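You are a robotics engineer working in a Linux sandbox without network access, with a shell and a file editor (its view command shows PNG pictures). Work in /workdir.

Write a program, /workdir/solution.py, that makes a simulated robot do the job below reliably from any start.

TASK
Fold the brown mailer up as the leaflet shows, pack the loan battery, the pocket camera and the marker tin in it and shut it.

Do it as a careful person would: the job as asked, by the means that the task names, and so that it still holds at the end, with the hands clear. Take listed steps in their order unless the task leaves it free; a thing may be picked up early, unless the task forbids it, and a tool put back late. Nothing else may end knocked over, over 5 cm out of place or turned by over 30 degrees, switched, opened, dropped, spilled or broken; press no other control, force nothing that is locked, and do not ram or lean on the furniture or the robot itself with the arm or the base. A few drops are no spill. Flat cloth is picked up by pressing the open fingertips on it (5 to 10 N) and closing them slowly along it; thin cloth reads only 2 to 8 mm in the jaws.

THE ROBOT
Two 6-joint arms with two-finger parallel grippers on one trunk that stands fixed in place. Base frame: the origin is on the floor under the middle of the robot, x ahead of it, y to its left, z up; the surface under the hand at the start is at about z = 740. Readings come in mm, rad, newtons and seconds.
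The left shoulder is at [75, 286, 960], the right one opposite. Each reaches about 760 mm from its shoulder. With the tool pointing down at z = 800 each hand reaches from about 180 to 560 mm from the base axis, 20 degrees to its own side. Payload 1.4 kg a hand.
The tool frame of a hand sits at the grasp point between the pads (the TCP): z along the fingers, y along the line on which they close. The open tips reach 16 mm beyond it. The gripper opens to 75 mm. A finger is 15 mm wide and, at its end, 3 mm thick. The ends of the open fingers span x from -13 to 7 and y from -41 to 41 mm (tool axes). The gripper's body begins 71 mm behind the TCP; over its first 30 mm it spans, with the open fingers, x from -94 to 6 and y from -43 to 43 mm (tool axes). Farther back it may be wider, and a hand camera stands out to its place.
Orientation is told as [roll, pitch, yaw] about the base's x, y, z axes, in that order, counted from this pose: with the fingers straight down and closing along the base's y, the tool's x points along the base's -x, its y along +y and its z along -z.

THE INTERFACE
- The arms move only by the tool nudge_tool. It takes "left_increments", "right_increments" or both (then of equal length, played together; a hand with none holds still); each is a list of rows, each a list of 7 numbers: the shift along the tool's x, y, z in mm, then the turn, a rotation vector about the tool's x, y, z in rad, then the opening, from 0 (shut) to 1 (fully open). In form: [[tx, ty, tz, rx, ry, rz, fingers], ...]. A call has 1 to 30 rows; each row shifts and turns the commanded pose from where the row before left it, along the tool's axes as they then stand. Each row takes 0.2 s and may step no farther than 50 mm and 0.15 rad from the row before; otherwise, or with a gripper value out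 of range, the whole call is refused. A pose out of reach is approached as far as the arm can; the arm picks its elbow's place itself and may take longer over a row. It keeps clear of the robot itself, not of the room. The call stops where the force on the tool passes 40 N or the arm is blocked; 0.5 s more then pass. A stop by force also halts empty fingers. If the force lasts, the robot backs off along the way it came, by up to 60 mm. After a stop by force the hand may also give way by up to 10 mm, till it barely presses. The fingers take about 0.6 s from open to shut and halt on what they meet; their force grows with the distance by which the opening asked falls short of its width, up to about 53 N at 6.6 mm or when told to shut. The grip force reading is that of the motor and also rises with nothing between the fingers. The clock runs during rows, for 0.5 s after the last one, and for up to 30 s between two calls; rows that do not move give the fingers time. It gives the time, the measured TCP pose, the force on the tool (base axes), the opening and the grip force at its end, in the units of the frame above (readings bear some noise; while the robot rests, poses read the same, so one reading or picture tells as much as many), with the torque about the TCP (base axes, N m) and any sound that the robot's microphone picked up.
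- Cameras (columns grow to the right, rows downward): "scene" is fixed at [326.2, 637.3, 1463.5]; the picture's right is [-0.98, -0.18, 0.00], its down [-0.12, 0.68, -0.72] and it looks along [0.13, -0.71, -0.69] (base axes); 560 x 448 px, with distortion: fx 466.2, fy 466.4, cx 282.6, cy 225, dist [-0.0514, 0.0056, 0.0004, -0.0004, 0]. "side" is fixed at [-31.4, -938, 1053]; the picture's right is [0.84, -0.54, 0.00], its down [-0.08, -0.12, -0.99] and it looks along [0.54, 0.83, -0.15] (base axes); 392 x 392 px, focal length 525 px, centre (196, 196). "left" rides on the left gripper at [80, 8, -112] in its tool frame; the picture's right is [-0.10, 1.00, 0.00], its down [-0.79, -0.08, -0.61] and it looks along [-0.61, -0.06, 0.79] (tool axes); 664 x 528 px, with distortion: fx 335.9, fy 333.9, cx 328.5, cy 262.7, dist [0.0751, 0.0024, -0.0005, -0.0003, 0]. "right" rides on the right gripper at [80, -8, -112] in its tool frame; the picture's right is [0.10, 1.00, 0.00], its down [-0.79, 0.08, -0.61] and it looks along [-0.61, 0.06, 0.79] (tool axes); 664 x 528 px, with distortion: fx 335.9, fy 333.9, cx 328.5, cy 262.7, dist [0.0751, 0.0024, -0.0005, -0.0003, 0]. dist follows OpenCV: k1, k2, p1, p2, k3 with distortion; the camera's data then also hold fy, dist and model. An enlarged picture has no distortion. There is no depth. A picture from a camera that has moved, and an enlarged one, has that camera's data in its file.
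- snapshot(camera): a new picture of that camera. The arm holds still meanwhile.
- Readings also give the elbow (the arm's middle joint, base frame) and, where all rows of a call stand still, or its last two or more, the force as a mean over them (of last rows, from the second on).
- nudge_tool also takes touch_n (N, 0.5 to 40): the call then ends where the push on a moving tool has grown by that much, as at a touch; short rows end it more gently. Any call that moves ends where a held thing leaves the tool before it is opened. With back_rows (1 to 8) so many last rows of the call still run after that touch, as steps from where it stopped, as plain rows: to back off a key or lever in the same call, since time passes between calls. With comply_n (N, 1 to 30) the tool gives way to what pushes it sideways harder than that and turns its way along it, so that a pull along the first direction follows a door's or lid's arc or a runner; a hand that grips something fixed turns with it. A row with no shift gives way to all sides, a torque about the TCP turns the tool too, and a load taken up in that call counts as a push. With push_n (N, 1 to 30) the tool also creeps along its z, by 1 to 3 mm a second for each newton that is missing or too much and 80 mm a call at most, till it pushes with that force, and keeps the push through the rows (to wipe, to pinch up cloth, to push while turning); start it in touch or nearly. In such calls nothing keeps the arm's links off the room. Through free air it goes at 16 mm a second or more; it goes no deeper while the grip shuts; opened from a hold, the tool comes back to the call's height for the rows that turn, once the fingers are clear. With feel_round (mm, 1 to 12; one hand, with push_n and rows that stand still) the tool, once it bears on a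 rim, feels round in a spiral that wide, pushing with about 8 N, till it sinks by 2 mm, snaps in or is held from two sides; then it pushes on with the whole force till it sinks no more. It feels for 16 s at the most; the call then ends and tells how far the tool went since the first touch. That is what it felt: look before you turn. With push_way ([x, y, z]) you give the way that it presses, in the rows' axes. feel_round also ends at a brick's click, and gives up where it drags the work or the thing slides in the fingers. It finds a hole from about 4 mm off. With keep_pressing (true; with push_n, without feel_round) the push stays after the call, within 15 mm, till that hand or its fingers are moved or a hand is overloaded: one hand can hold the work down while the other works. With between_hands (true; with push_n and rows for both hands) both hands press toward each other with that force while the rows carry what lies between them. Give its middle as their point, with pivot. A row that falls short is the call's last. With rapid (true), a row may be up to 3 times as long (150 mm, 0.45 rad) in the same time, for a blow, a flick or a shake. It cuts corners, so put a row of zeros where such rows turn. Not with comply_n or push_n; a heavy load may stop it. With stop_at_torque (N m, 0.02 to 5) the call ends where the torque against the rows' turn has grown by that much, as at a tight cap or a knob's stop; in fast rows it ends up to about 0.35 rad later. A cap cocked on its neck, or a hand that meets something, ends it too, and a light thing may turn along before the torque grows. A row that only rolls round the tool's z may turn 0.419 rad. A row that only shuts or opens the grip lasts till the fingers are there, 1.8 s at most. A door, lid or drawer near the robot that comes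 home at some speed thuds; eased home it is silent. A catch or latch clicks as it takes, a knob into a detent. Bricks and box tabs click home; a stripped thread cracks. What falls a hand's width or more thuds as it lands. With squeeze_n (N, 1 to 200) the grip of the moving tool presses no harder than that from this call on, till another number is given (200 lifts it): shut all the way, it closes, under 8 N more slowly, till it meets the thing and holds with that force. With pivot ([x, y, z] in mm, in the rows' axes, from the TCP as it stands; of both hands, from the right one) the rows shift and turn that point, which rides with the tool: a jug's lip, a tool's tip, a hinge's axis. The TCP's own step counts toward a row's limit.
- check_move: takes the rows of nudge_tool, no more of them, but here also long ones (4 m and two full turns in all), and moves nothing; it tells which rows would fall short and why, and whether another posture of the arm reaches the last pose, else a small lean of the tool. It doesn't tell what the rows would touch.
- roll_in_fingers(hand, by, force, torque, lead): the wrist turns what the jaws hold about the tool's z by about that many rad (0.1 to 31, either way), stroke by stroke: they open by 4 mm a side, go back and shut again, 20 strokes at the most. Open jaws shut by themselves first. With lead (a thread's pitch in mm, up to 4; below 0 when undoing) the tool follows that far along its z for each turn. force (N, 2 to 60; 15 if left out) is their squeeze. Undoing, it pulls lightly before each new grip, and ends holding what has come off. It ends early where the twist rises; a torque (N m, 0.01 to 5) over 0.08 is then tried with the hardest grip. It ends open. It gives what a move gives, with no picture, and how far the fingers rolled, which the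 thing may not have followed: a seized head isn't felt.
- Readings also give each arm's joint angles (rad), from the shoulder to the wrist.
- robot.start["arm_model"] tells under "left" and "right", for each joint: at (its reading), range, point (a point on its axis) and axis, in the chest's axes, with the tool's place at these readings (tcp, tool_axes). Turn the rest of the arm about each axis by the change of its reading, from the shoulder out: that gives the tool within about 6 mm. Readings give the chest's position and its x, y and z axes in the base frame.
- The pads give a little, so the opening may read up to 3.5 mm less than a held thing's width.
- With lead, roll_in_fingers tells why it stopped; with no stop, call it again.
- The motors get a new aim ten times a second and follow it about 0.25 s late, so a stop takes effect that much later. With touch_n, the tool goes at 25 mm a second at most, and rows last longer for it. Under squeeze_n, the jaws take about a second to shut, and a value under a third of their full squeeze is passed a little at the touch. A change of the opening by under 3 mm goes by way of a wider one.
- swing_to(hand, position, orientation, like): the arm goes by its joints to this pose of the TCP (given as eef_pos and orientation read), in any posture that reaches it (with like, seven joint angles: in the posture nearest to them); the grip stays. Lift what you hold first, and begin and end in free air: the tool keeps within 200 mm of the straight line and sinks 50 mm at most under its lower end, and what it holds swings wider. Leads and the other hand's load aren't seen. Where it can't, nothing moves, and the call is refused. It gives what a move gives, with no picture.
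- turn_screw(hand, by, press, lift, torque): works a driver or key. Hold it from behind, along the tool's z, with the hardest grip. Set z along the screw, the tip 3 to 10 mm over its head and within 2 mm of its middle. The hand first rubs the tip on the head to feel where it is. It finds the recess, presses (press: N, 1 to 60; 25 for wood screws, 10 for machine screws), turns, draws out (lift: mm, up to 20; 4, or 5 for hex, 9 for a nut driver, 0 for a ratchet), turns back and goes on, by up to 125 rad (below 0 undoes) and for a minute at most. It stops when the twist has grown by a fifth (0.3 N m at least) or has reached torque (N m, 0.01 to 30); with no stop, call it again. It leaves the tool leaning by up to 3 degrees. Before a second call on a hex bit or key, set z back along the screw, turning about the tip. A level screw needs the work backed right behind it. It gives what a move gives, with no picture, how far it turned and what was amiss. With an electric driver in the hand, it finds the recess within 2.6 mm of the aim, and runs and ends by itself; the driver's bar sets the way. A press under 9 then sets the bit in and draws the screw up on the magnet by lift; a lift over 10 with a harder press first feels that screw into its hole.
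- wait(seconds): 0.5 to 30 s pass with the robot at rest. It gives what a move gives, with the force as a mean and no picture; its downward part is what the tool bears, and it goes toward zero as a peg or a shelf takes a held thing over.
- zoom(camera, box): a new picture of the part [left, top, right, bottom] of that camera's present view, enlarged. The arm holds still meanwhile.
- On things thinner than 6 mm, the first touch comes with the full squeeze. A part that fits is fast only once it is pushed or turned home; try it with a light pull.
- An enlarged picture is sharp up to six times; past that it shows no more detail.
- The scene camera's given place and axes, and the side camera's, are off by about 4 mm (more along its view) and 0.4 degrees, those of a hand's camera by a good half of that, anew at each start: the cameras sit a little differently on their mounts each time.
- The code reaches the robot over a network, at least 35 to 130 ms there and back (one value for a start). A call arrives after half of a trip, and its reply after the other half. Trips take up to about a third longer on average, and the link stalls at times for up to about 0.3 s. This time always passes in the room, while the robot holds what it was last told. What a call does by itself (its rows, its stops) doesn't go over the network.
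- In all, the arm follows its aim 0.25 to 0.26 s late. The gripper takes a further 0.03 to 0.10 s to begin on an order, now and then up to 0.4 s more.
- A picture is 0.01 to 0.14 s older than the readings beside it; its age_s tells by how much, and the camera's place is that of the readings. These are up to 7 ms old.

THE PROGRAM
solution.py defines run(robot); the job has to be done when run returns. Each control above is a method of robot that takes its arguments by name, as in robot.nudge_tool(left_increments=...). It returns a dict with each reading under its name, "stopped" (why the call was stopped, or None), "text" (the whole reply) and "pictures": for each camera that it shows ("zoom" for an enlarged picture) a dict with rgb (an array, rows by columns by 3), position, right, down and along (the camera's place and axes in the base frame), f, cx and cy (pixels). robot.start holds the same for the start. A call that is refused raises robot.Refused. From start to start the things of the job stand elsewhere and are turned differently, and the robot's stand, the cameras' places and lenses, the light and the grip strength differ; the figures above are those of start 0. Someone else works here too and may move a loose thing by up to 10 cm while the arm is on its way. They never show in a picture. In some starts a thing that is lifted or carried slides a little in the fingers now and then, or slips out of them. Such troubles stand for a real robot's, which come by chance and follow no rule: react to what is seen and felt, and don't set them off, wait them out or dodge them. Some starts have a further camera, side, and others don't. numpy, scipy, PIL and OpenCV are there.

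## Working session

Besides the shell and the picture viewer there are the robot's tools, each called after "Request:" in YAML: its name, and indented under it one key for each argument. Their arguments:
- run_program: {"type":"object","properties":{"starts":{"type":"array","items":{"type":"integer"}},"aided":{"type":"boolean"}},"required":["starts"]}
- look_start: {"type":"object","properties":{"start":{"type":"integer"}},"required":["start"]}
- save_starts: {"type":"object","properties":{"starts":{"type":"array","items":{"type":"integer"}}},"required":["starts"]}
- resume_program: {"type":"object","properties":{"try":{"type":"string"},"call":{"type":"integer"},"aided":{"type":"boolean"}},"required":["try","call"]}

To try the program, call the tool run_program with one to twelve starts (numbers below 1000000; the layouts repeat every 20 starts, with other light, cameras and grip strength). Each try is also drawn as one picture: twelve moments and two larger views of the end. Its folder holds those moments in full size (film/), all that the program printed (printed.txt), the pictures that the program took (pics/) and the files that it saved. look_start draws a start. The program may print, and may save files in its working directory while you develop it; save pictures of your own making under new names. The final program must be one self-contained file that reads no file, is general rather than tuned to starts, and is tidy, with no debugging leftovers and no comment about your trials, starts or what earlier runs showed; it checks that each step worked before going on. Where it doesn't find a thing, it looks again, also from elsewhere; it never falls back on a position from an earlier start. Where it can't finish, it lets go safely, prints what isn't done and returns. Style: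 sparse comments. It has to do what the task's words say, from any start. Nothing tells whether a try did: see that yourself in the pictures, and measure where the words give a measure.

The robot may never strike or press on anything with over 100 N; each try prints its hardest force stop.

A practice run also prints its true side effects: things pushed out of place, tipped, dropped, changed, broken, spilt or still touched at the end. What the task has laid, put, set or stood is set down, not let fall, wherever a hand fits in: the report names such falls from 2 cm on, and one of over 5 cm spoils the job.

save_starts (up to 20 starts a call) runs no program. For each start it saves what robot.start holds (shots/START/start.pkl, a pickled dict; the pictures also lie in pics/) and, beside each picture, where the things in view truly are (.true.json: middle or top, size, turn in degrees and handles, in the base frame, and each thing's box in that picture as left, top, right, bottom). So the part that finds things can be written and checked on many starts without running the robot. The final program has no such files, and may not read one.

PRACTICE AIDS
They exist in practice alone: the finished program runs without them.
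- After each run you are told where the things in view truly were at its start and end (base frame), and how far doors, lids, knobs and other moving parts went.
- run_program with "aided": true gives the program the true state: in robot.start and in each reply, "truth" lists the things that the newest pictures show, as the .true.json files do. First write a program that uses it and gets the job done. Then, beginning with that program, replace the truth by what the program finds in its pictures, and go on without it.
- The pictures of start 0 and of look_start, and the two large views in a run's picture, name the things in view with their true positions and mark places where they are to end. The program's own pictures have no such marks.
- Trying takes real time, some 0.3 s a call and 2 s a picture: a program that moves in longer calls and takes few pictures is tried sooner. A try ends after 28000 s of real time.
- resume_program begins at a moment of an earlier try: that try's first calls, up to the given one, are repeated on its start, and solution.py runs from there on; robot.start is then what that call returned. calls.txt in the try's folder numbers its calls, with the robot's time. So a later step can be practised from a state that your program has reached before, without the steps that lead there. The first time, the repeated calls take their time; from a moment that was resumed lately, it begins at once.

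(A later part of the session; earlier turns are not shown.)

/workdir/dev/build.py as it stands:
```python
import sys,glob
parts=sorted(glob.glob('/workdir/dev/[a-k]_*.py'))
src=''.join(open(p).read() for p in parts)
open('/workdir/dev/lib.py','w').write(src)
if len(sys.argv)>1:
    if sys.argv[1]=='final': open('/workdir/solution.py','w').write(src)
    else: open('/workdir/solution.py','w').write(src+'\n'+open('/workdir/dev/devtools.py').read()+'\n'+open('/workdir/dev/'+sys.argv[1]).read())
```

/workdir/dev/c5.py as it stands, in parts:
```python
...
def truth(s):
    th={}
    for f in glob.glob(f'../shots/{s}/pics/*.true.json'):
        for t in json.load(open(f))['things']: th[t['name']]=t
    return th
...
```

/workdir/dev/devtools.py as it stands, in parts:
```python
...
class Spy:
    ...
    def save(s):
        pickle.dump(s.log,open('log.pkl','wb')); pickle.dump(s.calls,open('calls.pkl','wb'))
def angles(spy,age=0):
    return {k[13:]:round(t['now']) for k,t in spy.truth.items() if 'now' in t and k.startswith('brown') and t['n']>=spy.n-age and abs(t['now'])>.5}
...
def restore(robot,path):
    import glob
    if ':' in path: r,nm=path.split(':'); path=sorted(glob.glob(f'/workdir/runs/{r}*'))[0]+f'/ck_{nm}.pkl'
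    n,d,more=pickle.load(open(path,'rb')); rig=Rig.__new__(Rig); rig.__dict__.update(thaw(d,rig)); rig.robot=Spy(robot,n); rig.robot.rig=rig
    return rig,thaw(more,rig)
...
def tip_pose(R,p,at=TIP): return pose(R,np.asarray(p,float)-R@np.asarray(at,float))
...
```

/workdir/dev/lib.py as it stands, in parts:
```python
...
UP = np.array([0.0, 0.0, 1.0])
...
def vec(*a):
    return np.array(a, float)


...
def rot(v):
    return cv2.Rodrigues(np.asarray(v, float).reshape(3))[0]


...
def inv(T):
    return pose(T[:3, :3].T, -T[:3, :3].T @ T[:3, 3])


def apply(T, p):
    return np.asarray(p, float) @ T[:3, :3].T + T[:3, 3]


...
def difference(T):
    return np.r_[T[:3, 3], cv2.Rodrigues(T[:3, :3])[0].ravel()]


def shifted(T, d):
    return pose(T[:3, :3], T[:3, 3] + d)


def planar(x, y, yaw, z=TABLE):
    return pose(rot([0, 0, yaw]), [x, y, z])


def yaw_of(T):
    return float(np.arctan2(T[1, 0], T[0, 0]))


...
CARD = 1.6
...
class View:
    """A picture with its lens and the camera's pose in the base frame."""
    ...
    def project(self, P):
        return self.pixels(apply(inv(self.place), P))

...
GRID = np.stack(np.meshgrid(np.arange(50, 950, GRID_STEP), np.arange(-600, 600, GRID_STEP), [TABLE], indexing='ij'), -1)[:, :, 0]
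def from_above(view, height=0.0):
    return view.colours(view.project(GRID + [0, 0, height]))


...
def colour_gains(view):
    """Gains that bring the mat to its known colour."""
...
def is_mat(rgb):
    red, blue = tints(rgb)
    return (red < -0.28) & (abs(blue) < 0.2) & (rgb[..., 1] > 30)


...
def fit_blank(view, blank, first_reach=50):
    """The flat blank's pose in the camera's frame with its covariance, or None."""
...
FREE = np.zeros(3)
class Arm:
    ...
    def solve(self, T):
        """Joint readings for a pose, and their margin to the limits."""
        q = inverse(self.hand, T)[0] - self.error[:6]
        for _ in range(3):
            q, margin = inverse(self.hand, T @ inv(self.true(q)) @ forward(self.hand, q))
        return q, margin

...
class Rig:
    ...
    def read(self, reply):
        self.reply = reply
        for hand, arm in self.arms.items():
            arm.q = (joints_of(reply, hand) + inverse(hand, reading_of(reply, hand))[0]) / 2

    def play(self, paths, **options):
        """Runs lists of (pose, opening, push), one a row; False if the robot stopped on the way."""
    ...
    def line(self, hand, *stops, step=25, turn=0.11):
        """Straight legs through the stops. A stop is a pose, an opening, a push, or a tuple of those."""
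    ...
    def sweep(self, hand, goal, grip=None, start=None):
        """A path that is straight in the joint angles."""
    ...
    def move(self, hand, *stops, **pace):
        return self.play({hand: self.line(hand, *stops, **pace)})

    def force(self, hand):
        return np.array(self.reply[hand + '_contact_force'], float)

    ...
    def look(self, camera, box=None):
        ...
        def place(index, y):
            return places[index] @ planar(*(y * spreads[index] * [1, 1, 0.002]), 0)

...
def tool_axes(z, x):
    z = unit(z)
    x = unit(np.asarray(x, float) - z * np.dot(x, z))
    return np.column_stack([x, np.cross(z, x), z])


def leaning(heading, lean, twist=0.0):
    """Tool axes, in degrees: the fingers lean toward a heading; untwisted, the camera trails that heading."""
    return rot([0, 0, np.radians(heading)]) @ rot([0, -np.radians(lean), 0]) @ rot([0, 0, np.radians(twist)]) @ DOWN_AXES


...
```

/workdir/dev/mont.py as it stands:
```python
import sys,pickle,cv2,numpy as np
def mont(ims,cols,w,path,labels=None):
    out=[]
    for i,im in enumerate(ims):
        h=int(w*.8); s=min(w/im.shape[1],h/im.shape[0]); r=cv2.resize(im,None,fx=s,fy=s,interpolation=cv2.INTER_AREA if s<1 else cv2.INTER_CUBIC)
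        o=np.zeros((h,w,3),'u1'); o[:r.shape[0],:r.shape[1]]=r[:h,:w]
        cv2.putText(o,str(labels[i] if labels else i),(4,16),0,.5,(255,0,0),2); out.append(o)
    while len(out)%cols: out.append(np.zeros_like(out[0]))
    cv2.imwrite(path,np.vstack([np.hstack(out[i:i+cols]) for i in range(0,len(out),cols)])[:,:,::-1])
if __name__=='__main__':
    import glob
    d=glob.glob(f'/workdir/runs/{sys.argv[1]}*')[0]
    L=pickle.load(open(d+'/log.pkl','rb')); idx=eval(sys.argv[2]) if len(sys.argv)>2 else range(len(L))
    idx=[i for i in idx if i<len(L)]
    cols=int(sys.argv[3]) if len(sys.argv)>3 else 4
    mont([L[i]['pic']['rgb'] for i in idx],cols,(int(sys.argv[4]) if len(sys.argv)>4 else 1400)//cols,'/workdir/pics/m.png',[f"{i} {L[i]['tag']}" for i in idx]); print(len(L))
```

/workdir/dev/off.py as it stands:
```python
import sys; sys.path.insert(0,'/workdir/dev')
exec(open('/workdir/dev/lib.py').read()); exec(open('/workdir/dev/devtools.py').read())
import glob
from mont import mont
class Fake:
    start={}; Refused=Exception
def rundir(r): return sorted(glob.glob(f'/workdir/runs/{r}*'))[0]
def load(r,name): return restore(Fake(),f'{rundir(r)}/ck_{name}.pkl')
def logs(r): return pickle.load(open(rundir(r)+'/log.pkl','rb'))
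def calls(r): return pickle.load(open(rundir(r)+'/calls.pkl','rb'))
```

Request:
resume_program:
  try: "007_start7"
  call: 28
  aided: true

```text
start 7: the program ran to its end; ended at 121 s after 59 calls; force stops 1, the hardest at 40 N; side effects: kit box right side is still touched; picture: runs/011_start7/film.png
truly, at the start (base frame, mm): brown mailer middle [395.0, -2.0, 741.0], turned -111.0 degrees; loan battery middle [515.0, 233.0, 753.0], turned 94.0 degrees; brown mailer inside top [398.0, -3.0, 742.0], turned -111.0 degrees; pocket camera middle [550.0, -244.0, 754.0], turned 24.0 degrees; marker tin middle [474.0, -214.0, 752.0], turned -76.0 degrees; marker block middle [359.0, -495.0, 752.0], turned 82.0 degrees; brown mailer front wall middle [323.0, 26.0, 741.0], turned to 0.0 degrees (shut 90.0, open 0.0); brown mailer left front ear middle [366.0, 133.0, 741.0], turned to -0.0 degrees (shut 90.0, open 0.0); marker block middle [359.0, -595.0, 752.0], turned 6.0 degrees; brown mailer right front ear middle [283.0, -82.0, 741.0], turned to -0.0 degrees (shut 90.0, open 0.0); marker block middle [414.0, -395.0, 752.0], turned 96.0 degrees; brown mailer left outer wall middle [439.0, 112.0, 741.0], turned to -0.0 degrees (shut 90.0, open 0.0); brown mailer left wall top middle [449.0, 138.0, 741.0], turned to -0.0 degrees (shut 90.0, open 0.0); brown mailer left inner wall middle [459.0, 164.0, 741.0], turned to 0.0 degrees (shut 90.0, open 0.0); marker block middle [359.0, -695.0, 752.0], turned -6.0 degrees; brown mailer right outer wall middle [350.0, -115.0, 741.0], turned to -0.0 degrees (shut 90.0, open 0.0)
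truly, at the end (base frame, mm): brown mailer middle [410.0, -12.0, 741.0], turned -119.0 degrees; loan battery middle [515.0, 233.0, 753.0], turned 94.0 degrees; brown mailer inside top [413.0, -14.0, 742.0], turned -119.0 degrees; pocket camera middle [550.0, -244.0, 754.0], turned 24.0 degrees; marker tin middle [470.0, -222.0, 752.0], turned -74.0 degrees; brown mailer right outer wall middle [350.0, -119.0, 741.0], turned to -0.0 degrees (shut 90.0, open 0.0); brown mailer right wall top middle [336.0, -143.0, 741.0], turned to 1.0 degrees (shut 90.0, open 0.0); brown mailer front wall middle [343.0, 25.0, 741.0], turned to 0.0 degrees (shut 90.0, open 0.0); brown mailer right inner wall middle [323.0, -167.0, 742.0], turned to -0.0 degrees (shut 90.0, open 0.0); brown mailer right front ear middle [288.0, -76.0, 741.0], turned to 0.9 degrees (shut 90.0, open 0.0); brown mailer right back ear middle [419.0, -150.0, 741.0], turned to 0.9 degrees (shut 90.0, open 0.0); brown mailer left front ear middle [400.0, 125.0, 741.0], turned to 0.0 degrees (shut 90.0, open 0.0); brown mailer back wall middle [477.0, -50.0, 741.0], turned to -0.0 degrees (shut 90.0, open 0.0); brown mailer left outer wall middle [469.0, 94.0, 741.0], turned to -0.0 degrees (shut 90.0, open 0.0); brown mailer left wall top middle [483.0, 119.0, 741.0], turned to 0.0 degrees (shut 90.0, open 0.0); brown mailer right lid wing middle [492.0, -181.0, 741.0], turned to 0.9 degrees (shut 90.0, open 0.0)
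truly, parts that move: brown mailer front wall turns from 90 (shut) to 0 (open) degrees: 0 at the start, 0 to 1.1 on the way, 0 at the end; brown mailer left front ear turns from 90 (shut) to 0 (open) degrees: -0 at the start, -0 to -0 on the way, 0 at the end; brown mailer right front ear turns from 90 (shut) to 0 (open) degrees: -0 at the start, -0 to 0.9 on the way, 0.9 at the end; brown mailer left outer wall turns from 90 (shut) to 0 (open) degrees: -0 at the start, -0.3 to -0 on the way, -0 at the end; brown mailer left wall top turns from 90 (shut) to 0 (open) degrees: -0 at the start, -0 to -0 on the way, 0 at the end; brown mailer left inner wall turns from 90 (shut) to 0 (open) degrees: 0 at the start, 0 to 0 on the way, -0 at the end; brown mailer right outer wall turns from 90 (shut) to 0 (open) degrees: -0 at the start, -0.1 to -0 on the way, -0 at the end; brown mailer right inner wall turns from 90 (shut) to 0 (open) degrees: 0 at the start, 0 to 0 on the way, -0 at the end
3
   down [ -45.7 -107.6    0. ] [ 0.7 -0.2  6. ] 
   edge [-38.6 -84.5   3.7] [ 0.4 -0.5  0.8] 
   20 [-41.9 -87.9  18.4] [ 0.4 -0.2 -0.3] {'right wall top': 1, 'right back ear': 1, 'right front ear': 1, 'right lid wing': 1}
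   rel [ -46.5 -110.8    5. ] [ 0.3  1.1 -0.2] {'right wall top': 1, 'right back ear': 1, 'right front ear': 1, 'right lid wing': 1}
trial 10 0 2 4 2 -1 0.8670692373750737
   down [ -44.9 -106.7    0.6] [ 0.4 -0.7  4.5] 
   edge [-36.  -76.    6.3] [ 0.6  2.  -0.9] 
   20 [-40.8 -84.3  21. ] [ 0.  -0.1 -0.6] {'right wall top': 1, 'right back ear': 1, 'right front ear': 1, 'right lid wing': 1}
   rel [ -46.1 -108.9    5.4] [ 0.3  0.7 -0.2] {'right wall top': 1, 'right back ear': 1, 'right front ear': 1, 'right lid wing': 1}
trial 5 -20 2 4 2 -1 0.7725016939168543
stopped: stopped in row 5 (left hand): the force on the tool passed its limit at 40 N (the readings are from after the stop); the commanded pose is now the measured one
   down [ -43.9 -106.     2.5] [ 0.2  0.7 -0.7] 
   edge [-44.4 -73.7   6.4] [-0.2 -1.8  0.7] 
   20 [-44.5 -84.9  20.8] [ 0.   0.5 -0.3] {'right wall top': 1, 'right back ear': 1, 'right front ear': 1, 'right lid wing': 1}
   rel [ -47.7 -113.5    3.7] [0.3 0.  0.4] {'right wall top': 1, 'right back ear': 1, 'right front ear': 1, 'right lid wing': 1}
trial 0 -20 2 4 2 -1 0.7596218082314086
   down [ -45.6 -110.7    0.5] [-0.  -0.4  5.9] 
   edge [-41.1 -75.2   3.8] [-0.5 -0.3  0.4] 
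   20 [-42.2 -85.3  19.9] [-0.7 -1.1 -0.9] {'right wall top': 1, 'right back ear': 1, 'right front ear': 1, 'right lid wing': 1}
   rel [ -47.5 -113.7    3.6] [ 0.4 -0.8 -0.4] {'right wall top': 1, 'right back ear': 1, 'right front ear': 1, 'right lid wing': 1}
trial 5 0 2 4 2 -1 0.9265204630601023
   down [ -45.2 -109.4    0.5] [1.1 0.6 5.1] 
   edge [-37.8 -78.6   4.8] [-0.2 -1.6  1. ] 
   45 [-42.2 -78.5  36.2] [ 0.3 -1.4  0.1] {'right wall top': 1, 'right back ear': 1, 'right front ear': 1, 'right lid wing': 1}
trial 5 -20 2 4 2 -1 0.7725016939168543
   down [ -43.8 -109.4    0.9] [-0.4 -1.2  6.2] 
   edge [-41.4 -88.7   6.8] [-0.6 -0.8  0.6] 
   45 [-42.5 -78.2  37.5] [ 0.1  0.3 -0.9] {'right wall top': 1, 'right back ear': 1, 'right front ear': 1, 'right lid wing': 1}
trial 0 0 2 4 2 -1 0.9059809442507751
   down [ -45.7 -109.4   -0.1] [-0.8 -0.7  5.4] 
   edge [-37.7 -75.1   2.7] [ 0.1  0.4 -0.5] 
   45 [-41.7 -78.5  35.8] [-0.8 -0.3 -0.9] {'right wall top': 1, 'right back ear': 1, 'right front ear': 1, 'right lid wing': 1}
```

```bash
cd /workdir; head -22 runs/011_start7/printed.txt; python3 dev/mont.py 011 "range(12)" 4 1400
```

```text
[403.9   1.4 740. ] -110.7165367350059
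(array([ 0.3,  0.6,  2.4, -0.1,  1.1,  2.3]), np.float64(-0.19101033459039618))
hold [114.4  -6.4   5.6] [ 4.2  2.4 17.3]
trial 0 0 1.5 3.5 2 -1 0.9059809442507751
   down [ -45.6 -108.8   -0.4] [-0.2 -0.4  2.3] 
   edge [-46.8 -96.4   0.2] [-2.5 -3.4  1. ] 
   20 [-41.9 -88.8  18.9] [ 0.2  0.2 -0.5] {'right wall top': 1, 'right back ear': 1, 'right front ear': 1, 'front wall': 1, 'right lid wing': 1}
   rel [ -46.3 -110.8    6. ] [0.1 0.5 0.3] {'right wall top': 1, 'right back ear': 1, 'right front ear': 1, 'front wall': 1, 'right lid wing': 1}
trial 5 0 1.5 3.5 2 -1 0.9265204630601023
   down [ -46.9 -107.8    0.2] [-0.4 -0.9  4.8] 
   edge [-39.7 -81.7   4. ] [ 0.1 -1.3  0.6] 
   20 [-41.3 -84.5  20.7] [-0.5  1.6 -0.4] {'right wall top': 1, 'right back ear': 1, 'right front ear': 1, 'front wall': 1, 'right lid wing': 1}
   rel [ -47.8 -110.1    5.3] [ 1.2 -0.5  0.4] {'right wall top': 1, 'right back ear': 1, 'right front ear': 1, 'front wall': 1, 'right lid wing': 1}
trial 5 0 2 3 1.5 -1 0.9265204630601023
   down [ -45.7 -107.6    0. ] [ 0.7 -0.2  6. ] 
   edge [-38.6 -84.5   3.7] [ 0.4 -0.5  0.8] 
   20 [-41.9 -87.9  18.4] [ 0.4 -0.2 -0.3] {'right wall top': 1, 'right back ear': 1, 'right front ear': 1, 'right lid wing': 1}
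   rel [ -46.5 -110.8    5. ] [ 0.3  1.1 -0.2] {'right wall top': 1, 'right back ear': 1, 'right front ear': 1, 'right lid wing': 1}
trial 10 0 2 4 2 -1 0.8670692373750737
   down [ -44.9 -106.7    0.6] [ 0.4 -0.7  4.5] 
   edge [-36.  -76.    6.3] [ 0.6  2.  -0.9] 
   20 [-40.8 -84.3  21. ] [ 0.  -0.1 -0.6] {'right wall top': 1, 'right back ear': 1, 'right front ear': 1, 'right lid wing': 1}
15
```

View /workdir/runs/011_start7/film.png

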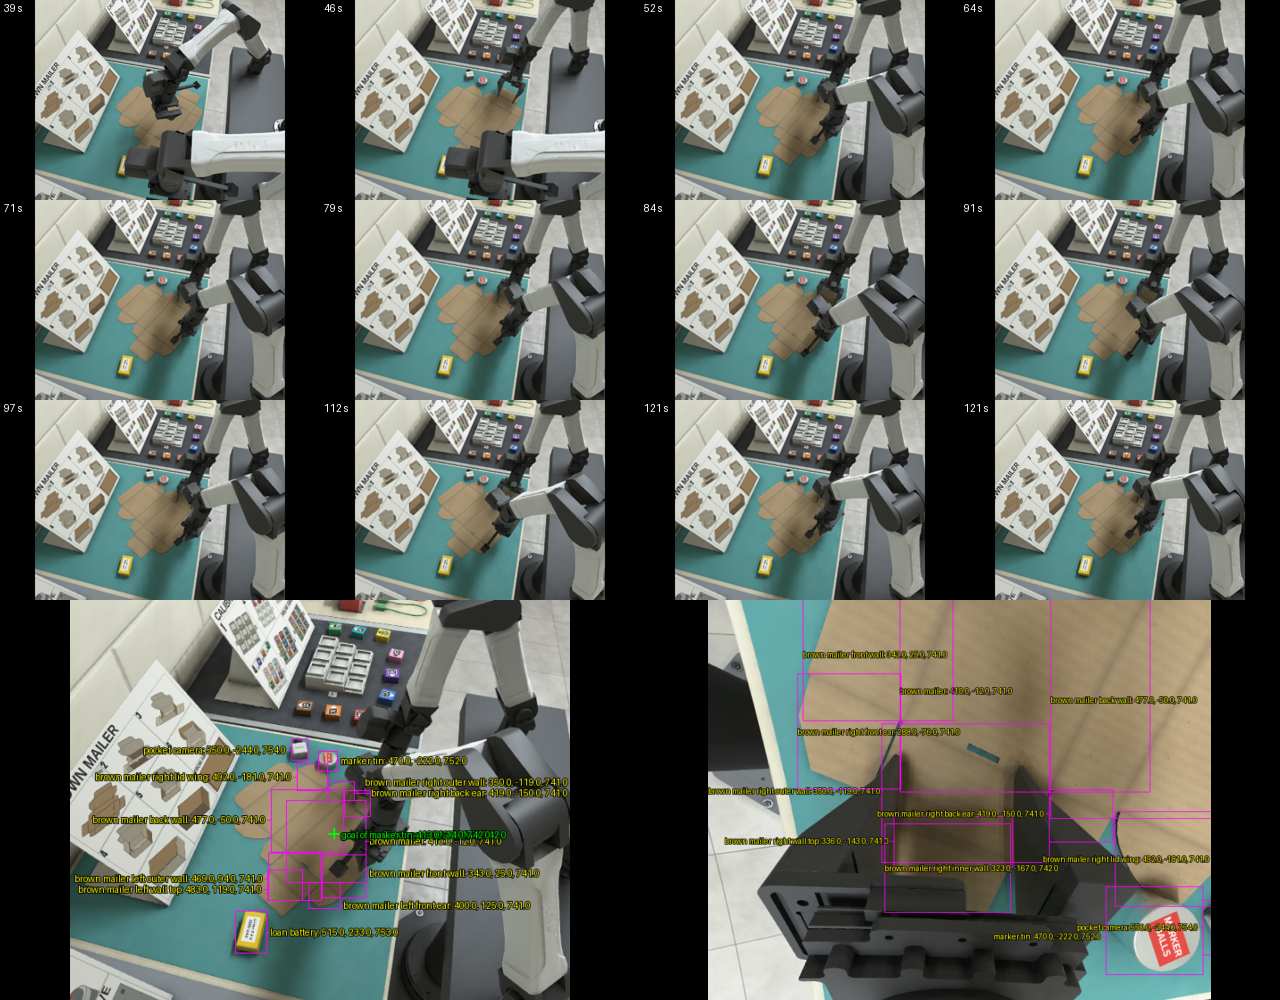

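```bash
cd /workdir/dev; cat > x3.py <<'EOF'
def run(robot):
    rig,m=restore(robot,'007:cal'); spy=rig.robot; B=m['B']
    try:
        u=B[:3,0]; v=B[:3,1]
        H=tip_pose(leaning(30,30),apply(B,[-20,130,CARD]),[-5,0,15.6]); print(rig['right'].solve(H))
        rig.play({'right':rig.sweep('right',shifted(H,[0,0,40]),0.9)})
        rig.move('right',H,vec(0,0,-12),step=10)
        print('hold',apply(inv(B),apply(rig['right'].pose,[-5,0,15.6])),rig.force('right')@B[:3,:3])
        first=True
        def trial(tilt,lean,down,push,keep,top=20,uu=-28,sign=-1):
            nonlocal first,B
            R=rot(u*np.radians(tilt))@rot(v*np.radians(lean))@tool_axes(-UP,u*sign)
            at=vec(-5*np.sign(-lean*sign) if lean else 0,2.4*np.sign(R[:,1]@v),15.6)
            def P(vv,z): return tip_pose(R,apply(B,[uu,vv,z]),at)
            def A(a,r): return P(-51-r*np.cos(np.radians(a)),r*np.sin(np.radians(a)))
            def rep(t,look=True): 
                if look: rig.robot.tag=str(t); rig.look('left')
                print('  ',t,apply(inv(B),apply(rig['left'].pose,at)),rig.force('left')@B[:3,:3],spy.truth['brown mailer front wall']['now'] if look else '')
            print('trial',tilt,lean,down,push,keep)
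            if first: rig.play({'left':rig.sweep('left',P(-108,60),0)})
            else: rig.move('left',(shifted(rig['left'].target,[0,0,15]),FREE),P(-108,60))
            first=False
            vw=rig.look('left'); s=fit_blank(vw,B,25)
            if s is not None:
                N=vw.place@s[0]; N=planar(N[0,3],N[1,3],yaw_of(N)); print('   moved',difference(inv(B)@N)*[1,1,1,57,57,57]); B=N
            rig.move('left',P(-107,12),P(-107,0),-down*UP,step=12); rep('down',False)
            rig.move('left',(P(-103,0),v*push-down*UP),step=2); rep('edge',False)
            rig.move('left',v*keep,*[(A(a,51.7),keep*(v*np.cos(np.radians(a))-UP*np.sin(np.radians(a))*.5)) for a in range(5,top+1,5)],step=3); rep(top)
            return A,rep
        for args in ((0,0,1.5,3.5,2),(5,0,1.5,3.5,2),(10,0,1.5,3.5,2),(5,20,1.5,3.5,2)):
            A,rep=trial(*args)
            rig.move('left',(A(5,60),FREE),step=8); rep('rel')
            a=angles(spy).get('front wall',0)
            if a>1:
                rig.move('left',A(50,70),A(60,40),A(-5,40),step=10)
        for args in ((5,0,1.5,3.5,2),(0,0,1.5,3.5,2),(10,0,1.5,3.5,2)):
            A,rep=trial(*args,top=45)
            if angles(spy).get('front wall',0)>20: break
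        else: return
        rig.move('left',(A(60,42),FREE),A(75,40),A(90,40),step=5); rep('90')
        rig.move('left',A(60,42),A(30,55),step=8); rep('rel')
        spy.wait(seconds=10); rep('wait')
        rig.move('left',A(60,42),A(90,40),step=8); spy.wait(seconds=10); rep('hold')
        rig.move('left',A(60,42),A(30,55),step=8); rep('rel')
        for top in (110,130,150,170):
            rig.move('left',*[A(a,40) for a in range(60,top+1,10)],step=8); rep(top)
            rig.move('left',*[A(a,45) for a in range(top,50,-10)],step=8); rep('rel')
        spy.wait(seconds=30); rep('wait')
        spy.wait(seconds=30); rep('wait')
    finally: spy.save()
EOF
python3 build.py x3.py
```

```text
(no output)
```

Request:
resume_program:
  try: "007_start7"
  call: 28
  aided: true

```text
start 7: the program ran to its end; ended at 108 s after 52 calls; force stops 0; side effects: kit box back is still touched; kit box lid is still touched; picture: runs/012_start7/film.png
truly, at the start (base frame, mm): brown mailer middle [395.0, -2.0, 741.0], turned -111.0 degrees; loan battery middle [515.0, 233.0, 753.0], turned 94.0 degrees; brown mailer inside top [398.0, -3.0, 742.0], turned -111.0 degrees; pocket camera middle [550.0, -244.0, 754.0], turned 24.0 degrees; marker tin middle [474.0, -214.0, 752.0], turned -76.0 degrees; marker block middle [359.0, -495.0, 752.0], turned 82.0 degrees; brown mailer front wall middle [323.0, 26.0, 741.0], turned to 0.0 degrees (shut 90.0, open 0.0); brown mailer left front ear middle [366.0, 133.0, 741.0], turned to -0.0 degrees (shut 90.0, open 0.0); marker block middle [359.0, -595.0, 752.0], turned 6.0 degrees; brown mailer right front ear middle [283.0, -82.0, 741.0], turned to -0.0 degrees (shut 90.0, open 0.0); marker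 block middle [414.0, -395.0, 752.0], turned 96.0 degrees; brown mailer left outer wall middle [439.0, 112.0, 741.0], turned to -0.0 degrees (shut 90.0, open 0.0); brown mailer left wall top middle [449.0, 138.0, 741.0], turned to -0.0 degrees (shut 90.0, open 0.0); brown mailer left inner wall middle [459.0, 164.0, 741.0], turned to 0.0 degrees (shut 90.0, open 0.0); marker block middle [359.0, -695.0, 752.0], turned -6.0 degrees; brown mailer right outer wall middle [350.0, -115.0, 741.0], turned to -0.0 degrees (shut 90.0, open 0.0)
truly, at the end (base frame, mm): brown mailer middle [399.0, -2.0, 741.0], turned -111.0 degrees; loan battery middle [515.0, 233.0, 753.0], turned 94.0 degrees; brown mailer inside top [403.0, -3.0, 742.0], turned -111.0 degrees; pocket camera middle [550.0, -244.0, 754.0], turned 24.0 degrees; marker tin middle [474.0, -214.0, 752.0], turned -76.0 degrees; brown mailer lid middle [541.0, -57.0, 741.0], turned to 0.1 degrees (shut 90.0, open 0.0); brown mailer back wall middle [471.0, -30.0, 741.0], turned to -0.0 degrees (shut 90.0, open 0.0); brown mailer front wall middle [327.0, 26.0, 741.0], turned to 0.1 degrees (shut 90.0, open 0.0); brown mailer left lid wing middle [581.0, 42.0, 741.0], turned to 0.6 degrees (shut 90.0, open 0.0); brown mailer left front ear middle [370.0, 133.0, 741.0], turned to 0.0 degrees (shut 90.0, open 0.0); brown mailer tuck flap middle [609.0, -83.0, 741.0], turned to 0.1 degrees (shut 90.0, open 0.0); brown mailer left back ear middle [511.0, 78.0, 741.0], turned to 0.6 degrees (shut 90.0, open 0.0); brown mailer right lid wing middle [504.0, -157.0, 741.0], turned to 0.2 degrees (shut 90.0, open 0.0); brown mailer right back ear middle [427.0, -137.0, 741.0], turned to 0.2 degrees (shut 90.0, open 0.0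); brown mailer left outer wall middle [443.0, 112.0, 741.0], turned to 0.0 degrees (shut 90.0, open 0.0); brown mailer left wall top middle [453.0, 138.0, 741.0], turned to -0.0 degrees (shut 90.0, open 0.0)
truly, parts that move: brown mailer front wall turns from 90 (shut) to 0 (open) degrees: 0 at the start, -0.1 to 1.4 on the way, 0.1 at the end; brown mailer left front ear turns from 90 (shut) to 0 (open) degrees: -0 at the start, -0 to -0 on the way, 0 at the end; brown mailer right front ear turns from 90 (shut) to 0 (open) degrees: -0 at the start, -0 to -0 on the way, 0 at the end; brown mailer left outer wall turns from 90 (shut) to 0 (open) degrees: -0 at the start, -0 to 0.1 on the way, 0 at the end; brown mailer left wall top turns from 90 (shut) to 0 (open) degrees: -0 at the start, -0 to -0 on the way, -0 at the end; brown mailer left inner wall turns from 90 (shut) to 0 (open) degrees: 0 at the start, 0 to 0 on the way, 0 at the end; brown mailer right outer wall turns from 90 (shut) to 0 (open) degrees: -0 at the start, -0 to -0 on the way, 0 at the end; brown mailer right inner wall turns from 90 (shut) to 0 (open) degrees: 0 at the start, 0 to 0 on the way, 0 at the end
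(array([ 0.5,  1. ,  1.3,  0.4,  1.5, -0. ]), np.float64(0.7227329387509969))
hold [-19.3 129.9   7.1] [ 2.6 -1.  14.5]
trial 0 0 1.5 3.5 2
   moved [ 0.1  0.2  0.   0.   0.  -0.1]
   down [ -28.2 -108.7   -0.3] [-0.5 -0.3  4.1] 
   edge [ -26.3 -100.5    0.8] [ 0.7 -2.7  2.2] 
   20 [-26.3 -99.9  16.6] [ 0.9 -1.2 -0.2] 1.4
   rel [ -27.4 -111.8    4.7] [0.5 1.  0. ] 1.2
trial 5 0 1.5 3.5 2
   moved [-0.4  0.   0.   0.   0.   0.1]
   down [ -29.  -108.8   -0.1] [-0.4 -1.4  4.8] 
   edge [ -26.8 -100.     1. ] [ 0.  -4.6 -0.4] 
   20 [-23.  -92.4  19.5] [-0.8 -0.2  1. ] 0.7
   rel [ -30.6 -110.3    5. ] [0.2 0.8 0.4] 0.7
trial 10 0 1.5 3.5 2
   moved [ 0.8  0.7  0.   0.   0.  -0. ]
   down [ -29.8 -108.9    0.5] [-0.4 -0.9  4.6] 
   edge [ -27.  -100.9    1.5] [ 0.1 -1.6  0.4] 
   20 [-22.5 -87.2  19.4] [-0.8 -0.9 -0.5] -0.1
   rel [ -30.6 -111.3    4.7] [ 0.4 -0.1 -0.1] -0.1
trial 5 20 1.5 3.5 2
   moved [-1.2 -0.8  0.   0.   0.   0.2]
   down [ -28.3 -107.3    0.7] [ 0.4 -0.4  3.3] 
   edge [-25.8 -99.4   0.8] [-1.2 -6.3  3. ] 
   20 [-23.2 -88.2  16.3] [ 0.7 -0.5 -0.4] -0.1
   rel [ -29.5 -110.2    4.8] [ 1.3  2.1 -1.5] -0.1
trial 5 0 1.5 3.5 2
   moved [ 1.6  1.5  0.   0.   0.  -0.2]
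   down [ -28.5 -109.1    0.2] [ 0.2 -0.3  4.8] 
   edge [ -27.5 -100.4    0.9] [-0.1 -5.7  2.4] 
   45 [-23.7 -77.5  37.8] [ 0.6  0.7 -1.1] 0.6
trial 0 0 1.5 3.5 2
   moved [-1.4  0.5  0.   0.   0.   0.2]
   down [ -27.2 -108.9   -0.3] [ 0.5 -0.3  4.1] 
   edge [ -26.4 -100.3    0.1] [-1.  -5.7  2.5] 
   45 [-23.  -79.7  34.9] [-0.4  0.2 -0.3] 0.9
trial 10 0 1.5 3.5 2
   moved [ 0.7  1.4  0.   0.   0.  -0.1]
   down [ -28.3 -109.     0.6] [ 1.  -1.5  4.5] 
   edge [ -26.9 -101.1    1.1] [-0.3 -5.8  3.3] 
   45 [-23.6 -78.1  38.5] [ 0.6 -0.4  0.8] 0.1
```

```bash
cd /workdir; python3 dev/mont.py 012 "[1,4,7,10,13,15]" 3 1400; cat > /tmp/a.py <<'EOF'
exec(open('/workdir/dev/off.py').read())
for l in logs('012'):
    print(l['tag'],{t['name'][13:]:(t['now'],t['middle'][2]) for t in l['truth'] if 'now' in t and abs(t['now'])>.3}, [t['middle'] for t in l['truth'] if t['name']=='brown mailer'])
print(logs('012')[1]['truth'][:3])
EOF
python3 /tmp/a.py
```

```text
18Traceback (most recent call last):
  File "/tmp/a.py", line 3, in <module>
    print(l['tag'],{t['name'][13:]:(t['now'],t['middle'][2]) for t in l['truth'] if 'now' in t and abs(t['now'])>.3}, [t['middle'] for t in l['truth'] if t['name']=='brown mailer'])
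                                                                                                                       ~^^^^^^^^^^
KeyError: 'middle'
```

View /workdir/pics/m.png

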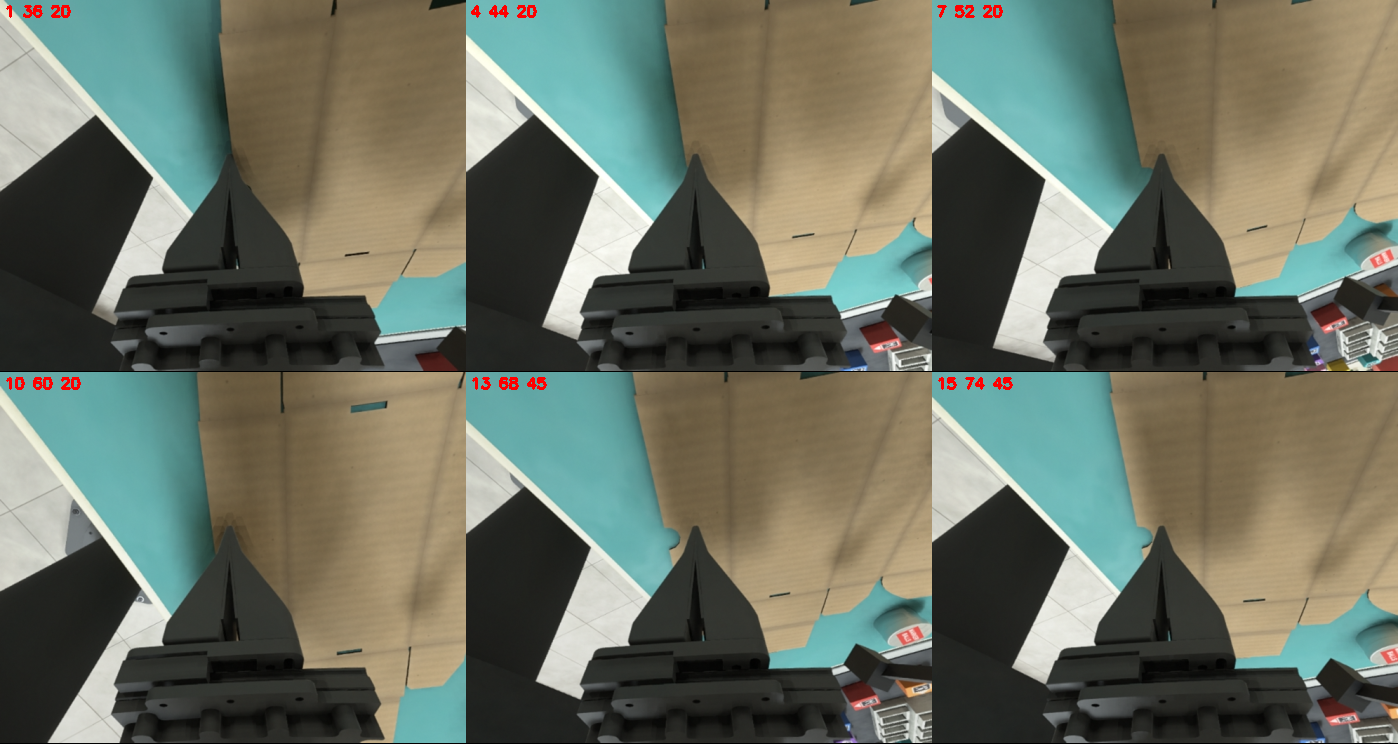

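```bash
cd /workdir; cat dev/c5.py; cat > /tmp/a.py <<'EOF'
exec(open('/workdir/dev/off.py').read())
print(logs('012')[1]['truth'][:6])
ims=[];lab=[]
for s in range(20):
    st=pickle.load(open(f'/workdir/shots/{s}/start.pkl','rb'))
    v=View(st['pictures']['scene']); v=View(st['pictures']['scene'],gains=colour_gains(v))
    m=from_above(v); mat=is_mat(m)
    prof=mat[:,(abs(GRID[0,:,1])<300)].mean(1); i=np.argmax(prof>.15); 
    im=np.uint8(np.clip(m,0,255))[::-1,::-1].copy()
    for x in range(100,950,100): cv2.line(im,(0,int((950-x)/2.5)),(15,int((950-x)/2.5)),(255,0,0),1)
    ims.append(im); lab.append(f'{s} {GRID[i,0,0]:.0f}')
mont(ims,5,360,'/workdir/pics/m.png',lab); print(lab)
EOF
python3 /tmp/a.py
```

```text
from c1 import *
import json,glob
def truth(s):
    th={}
    for f in glob.glob(f'../shots/{s}/pics/*.true.json'):
        for t in json.load(open(f))['things']: th[t['name']]=t
    return th
if __name__=='__main__':
 ims=[]
 for s in range(20):
    st=pickle.load(open(f'../shots/{s}/start.pkl','rb')); m=truth(s)['brown mailer']; M=planar(*m['centre'][:2],np.radians(m['yaw']))
    line=str(s)
    for c in ('scene','left'):
        p=st['pictures'][c]; g=np.stack(np.meshgrid(np.arange(-80,80,5.),np.arange(-80,200,5.),[1.6]),-1).reshape(-1,3)
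        uv=proj(K_of(p),apply(inv(campose(p))@M,g)).astype('f4'); col=cv2.remap(p['rgb'],uv[None,:,0],uv[None,:,1],1)[0].astype(float)+1
        col=col[col[:,0]>np.percentile(col[:,0],60)]; b=np.median(col,0)
        I=p['rgb'].reshape(-1,3)+1.; t=np.median(I[(I[:,0]<I[:,1]*.85)&(I[:,1]>50)],0)
        line+=f'  {c} {b.astype(int)} {np.log(b[[0,2]]/b[1])} teal {t.astype(int)} {np.log(t[[0,2]]/t[1])}'
    if s%2: print(line)
    p=st['pictures']['scene']; x,y=np.meshgrid(np.arange(950,100,-2.5),np.arange(550,-550,-2.5),indexing='ij')
    uv=proj(K_of(p),apply(inv(campose(p)),np.stack([x,y,0*x+740],-1))).astype('f4'); im=cv2.remap(p['rgb'],uv[...,0],uv[...,1],1)
    for v in (200,400,600,800): im[int((950-v)/2.5),::3]=255
    for v in (-400,-200,0,200,400): im[::3,int((550-v)/2.5)]=255
    cv2.putText(im,str(s),(4,20),0,.7,(255,0,0),2); ims.append(im)
 cv2.imwrite('../pics/m.png',cv2.resize(np.vstack([np.hstack(ims[i:i+5]) for i in range(0,20,5)])[:,:,::-1],None,fx=.85,fy=.85,interpolation=cv2.INTER_AREA))
[{'name': 'brown mailer', 'centre': [396.0, -2.0, 746.0], 'size': [191.0, 102.0, 2.0], 'yaw': -111.0, 'tilt': 5, 'foot_top_z': [740.0, 751.0]}, {'name': 'loan battery', 'centre': [515.0, 233.0, 753.0], 'size': [70.0, 40.0, 26.0], 'yaw': 94.0, 'tilt': 0, 'foot_top_z': [740.0, 766.0]}, {'name': 'brown mailer inside', 'top': [400.0, -3.0, 746.0], 'size': [152.0, 76.0], 'yaw': -111.0}, {'name': 'pocket camera', 'centre': [550.0, -244.0, 754.0], 'size': [36.0, 54.0, 28.0], 'yaw': 24.0, 'tilt': 0, 'foot_top_z': [740.0, 768.0]}, {'name': 'marker tin', 'centre': [474.0, -214.0, 752.0], 'size': [46.0, 46.0, 24.0], 'yaw': -76.0, 'tilt': 0, 'foot_top_z': [740.0, 764.0]}, {'name': 'brown mailer lid', 'centre': [539.0, -57.0, 741.0], 'moves': 'turns', 'axis': [-0.36, -0.93, 0.0], 'pivot':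 [492.0, -39.0, 741.0], 'now': 0.1, 'shut_open': [90.0, 0.0]}]
['0 252', '1 308', '2 350', '3 220', '4 255', '5 330', '6 310', '7 258', '8 308', '9 205', '10 302', '11 302', '12 300', '13 215', '14 252', '15 215', '16 202', '17 308', '18 260', '19 362']
```

View /workdir/pics/m.png

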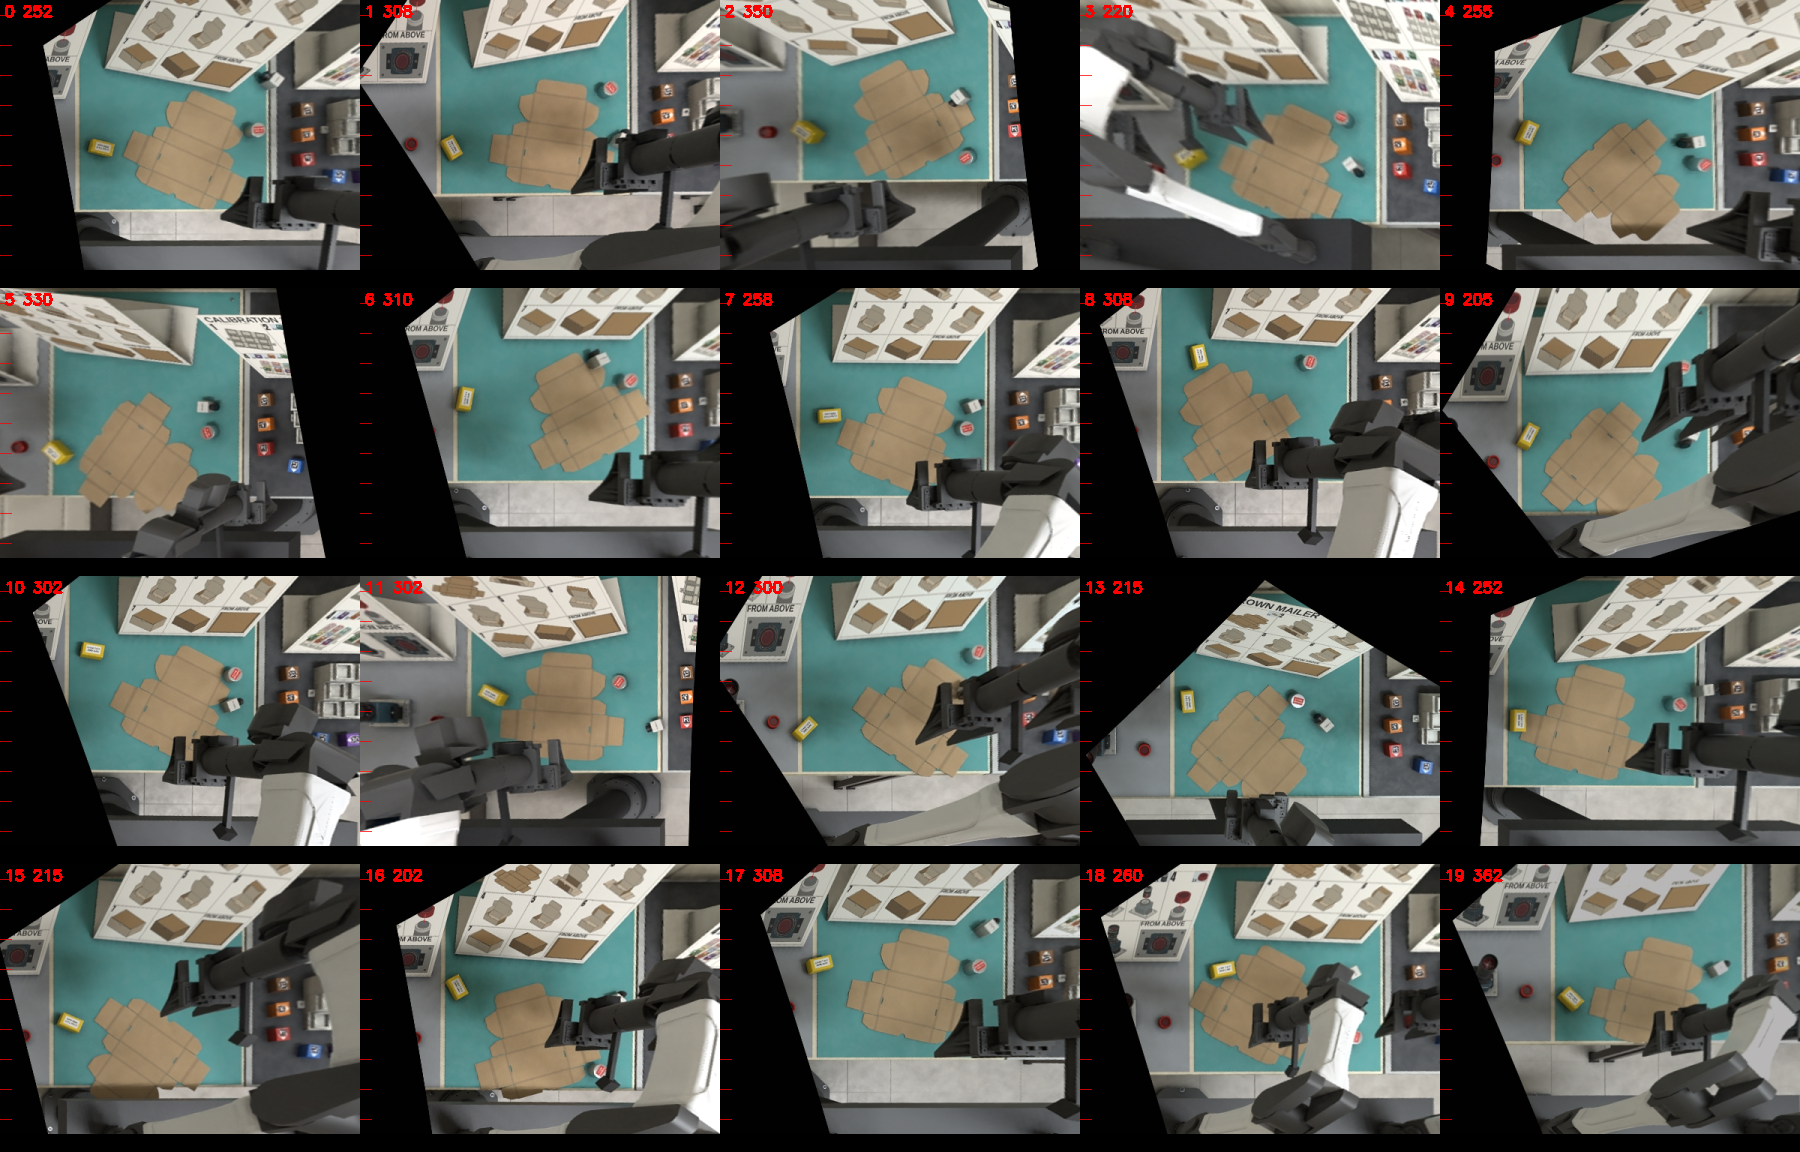

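```bash
cd /workdir; cat > /tmp/a.py <<'EOF'
exec(open('/workdir/dev/off.py').read())
ims=[];lab=[]
for s in range(20):
    st=pickle.load(open(f'/workdir/shots/{s}/start.pkl','rb'))
    for c in ('scene','side'):
        if c in st['pictures'] and (s,c) in ((16,'scene'),(13,'scene'),(5,'scene'),(3,'scene'),(11,'scene')) or (c=='side' and c in st['pictures'] and len([l for l in lab if 'side' in l])<4):
            p=st['pictures'][c]; im=np.uint8(255*(p['rgb']/255.)**.7); v=View(p)
            for z,col in ((890,(255,0,0)),(740,(0,255,0))):
              for x in (100,150):
                for q in v.project(np.array([[x,y,z] for y in range(-400,401,40)],float)): cv2.circle(im,tuple(np.int32(q).tolist()),1,col,-1)
            ims.append(im); lab.append(f'{s} {c}'); print(lab[-1],np.round(p['position']))
mont(ims,3,520,'/workdir/pics/m.png',lab)
EOF
python3 /tmp/a.py
```

```text
0 side [ -31. -938. 1053.]
1 side [ 107. -691. 1087.]
2 side [ 107.  755. 1242.]
3 scene [ -342. -1638.  2050.]
3 side [ -17. -758. 1104.]
5 scene [ 637. -962. 1758.]
11 scene [ 451. -604. 1538.]
13 scene [ 709.  351. 1589.]
16 scene [ 263.  581. 1556.]
```

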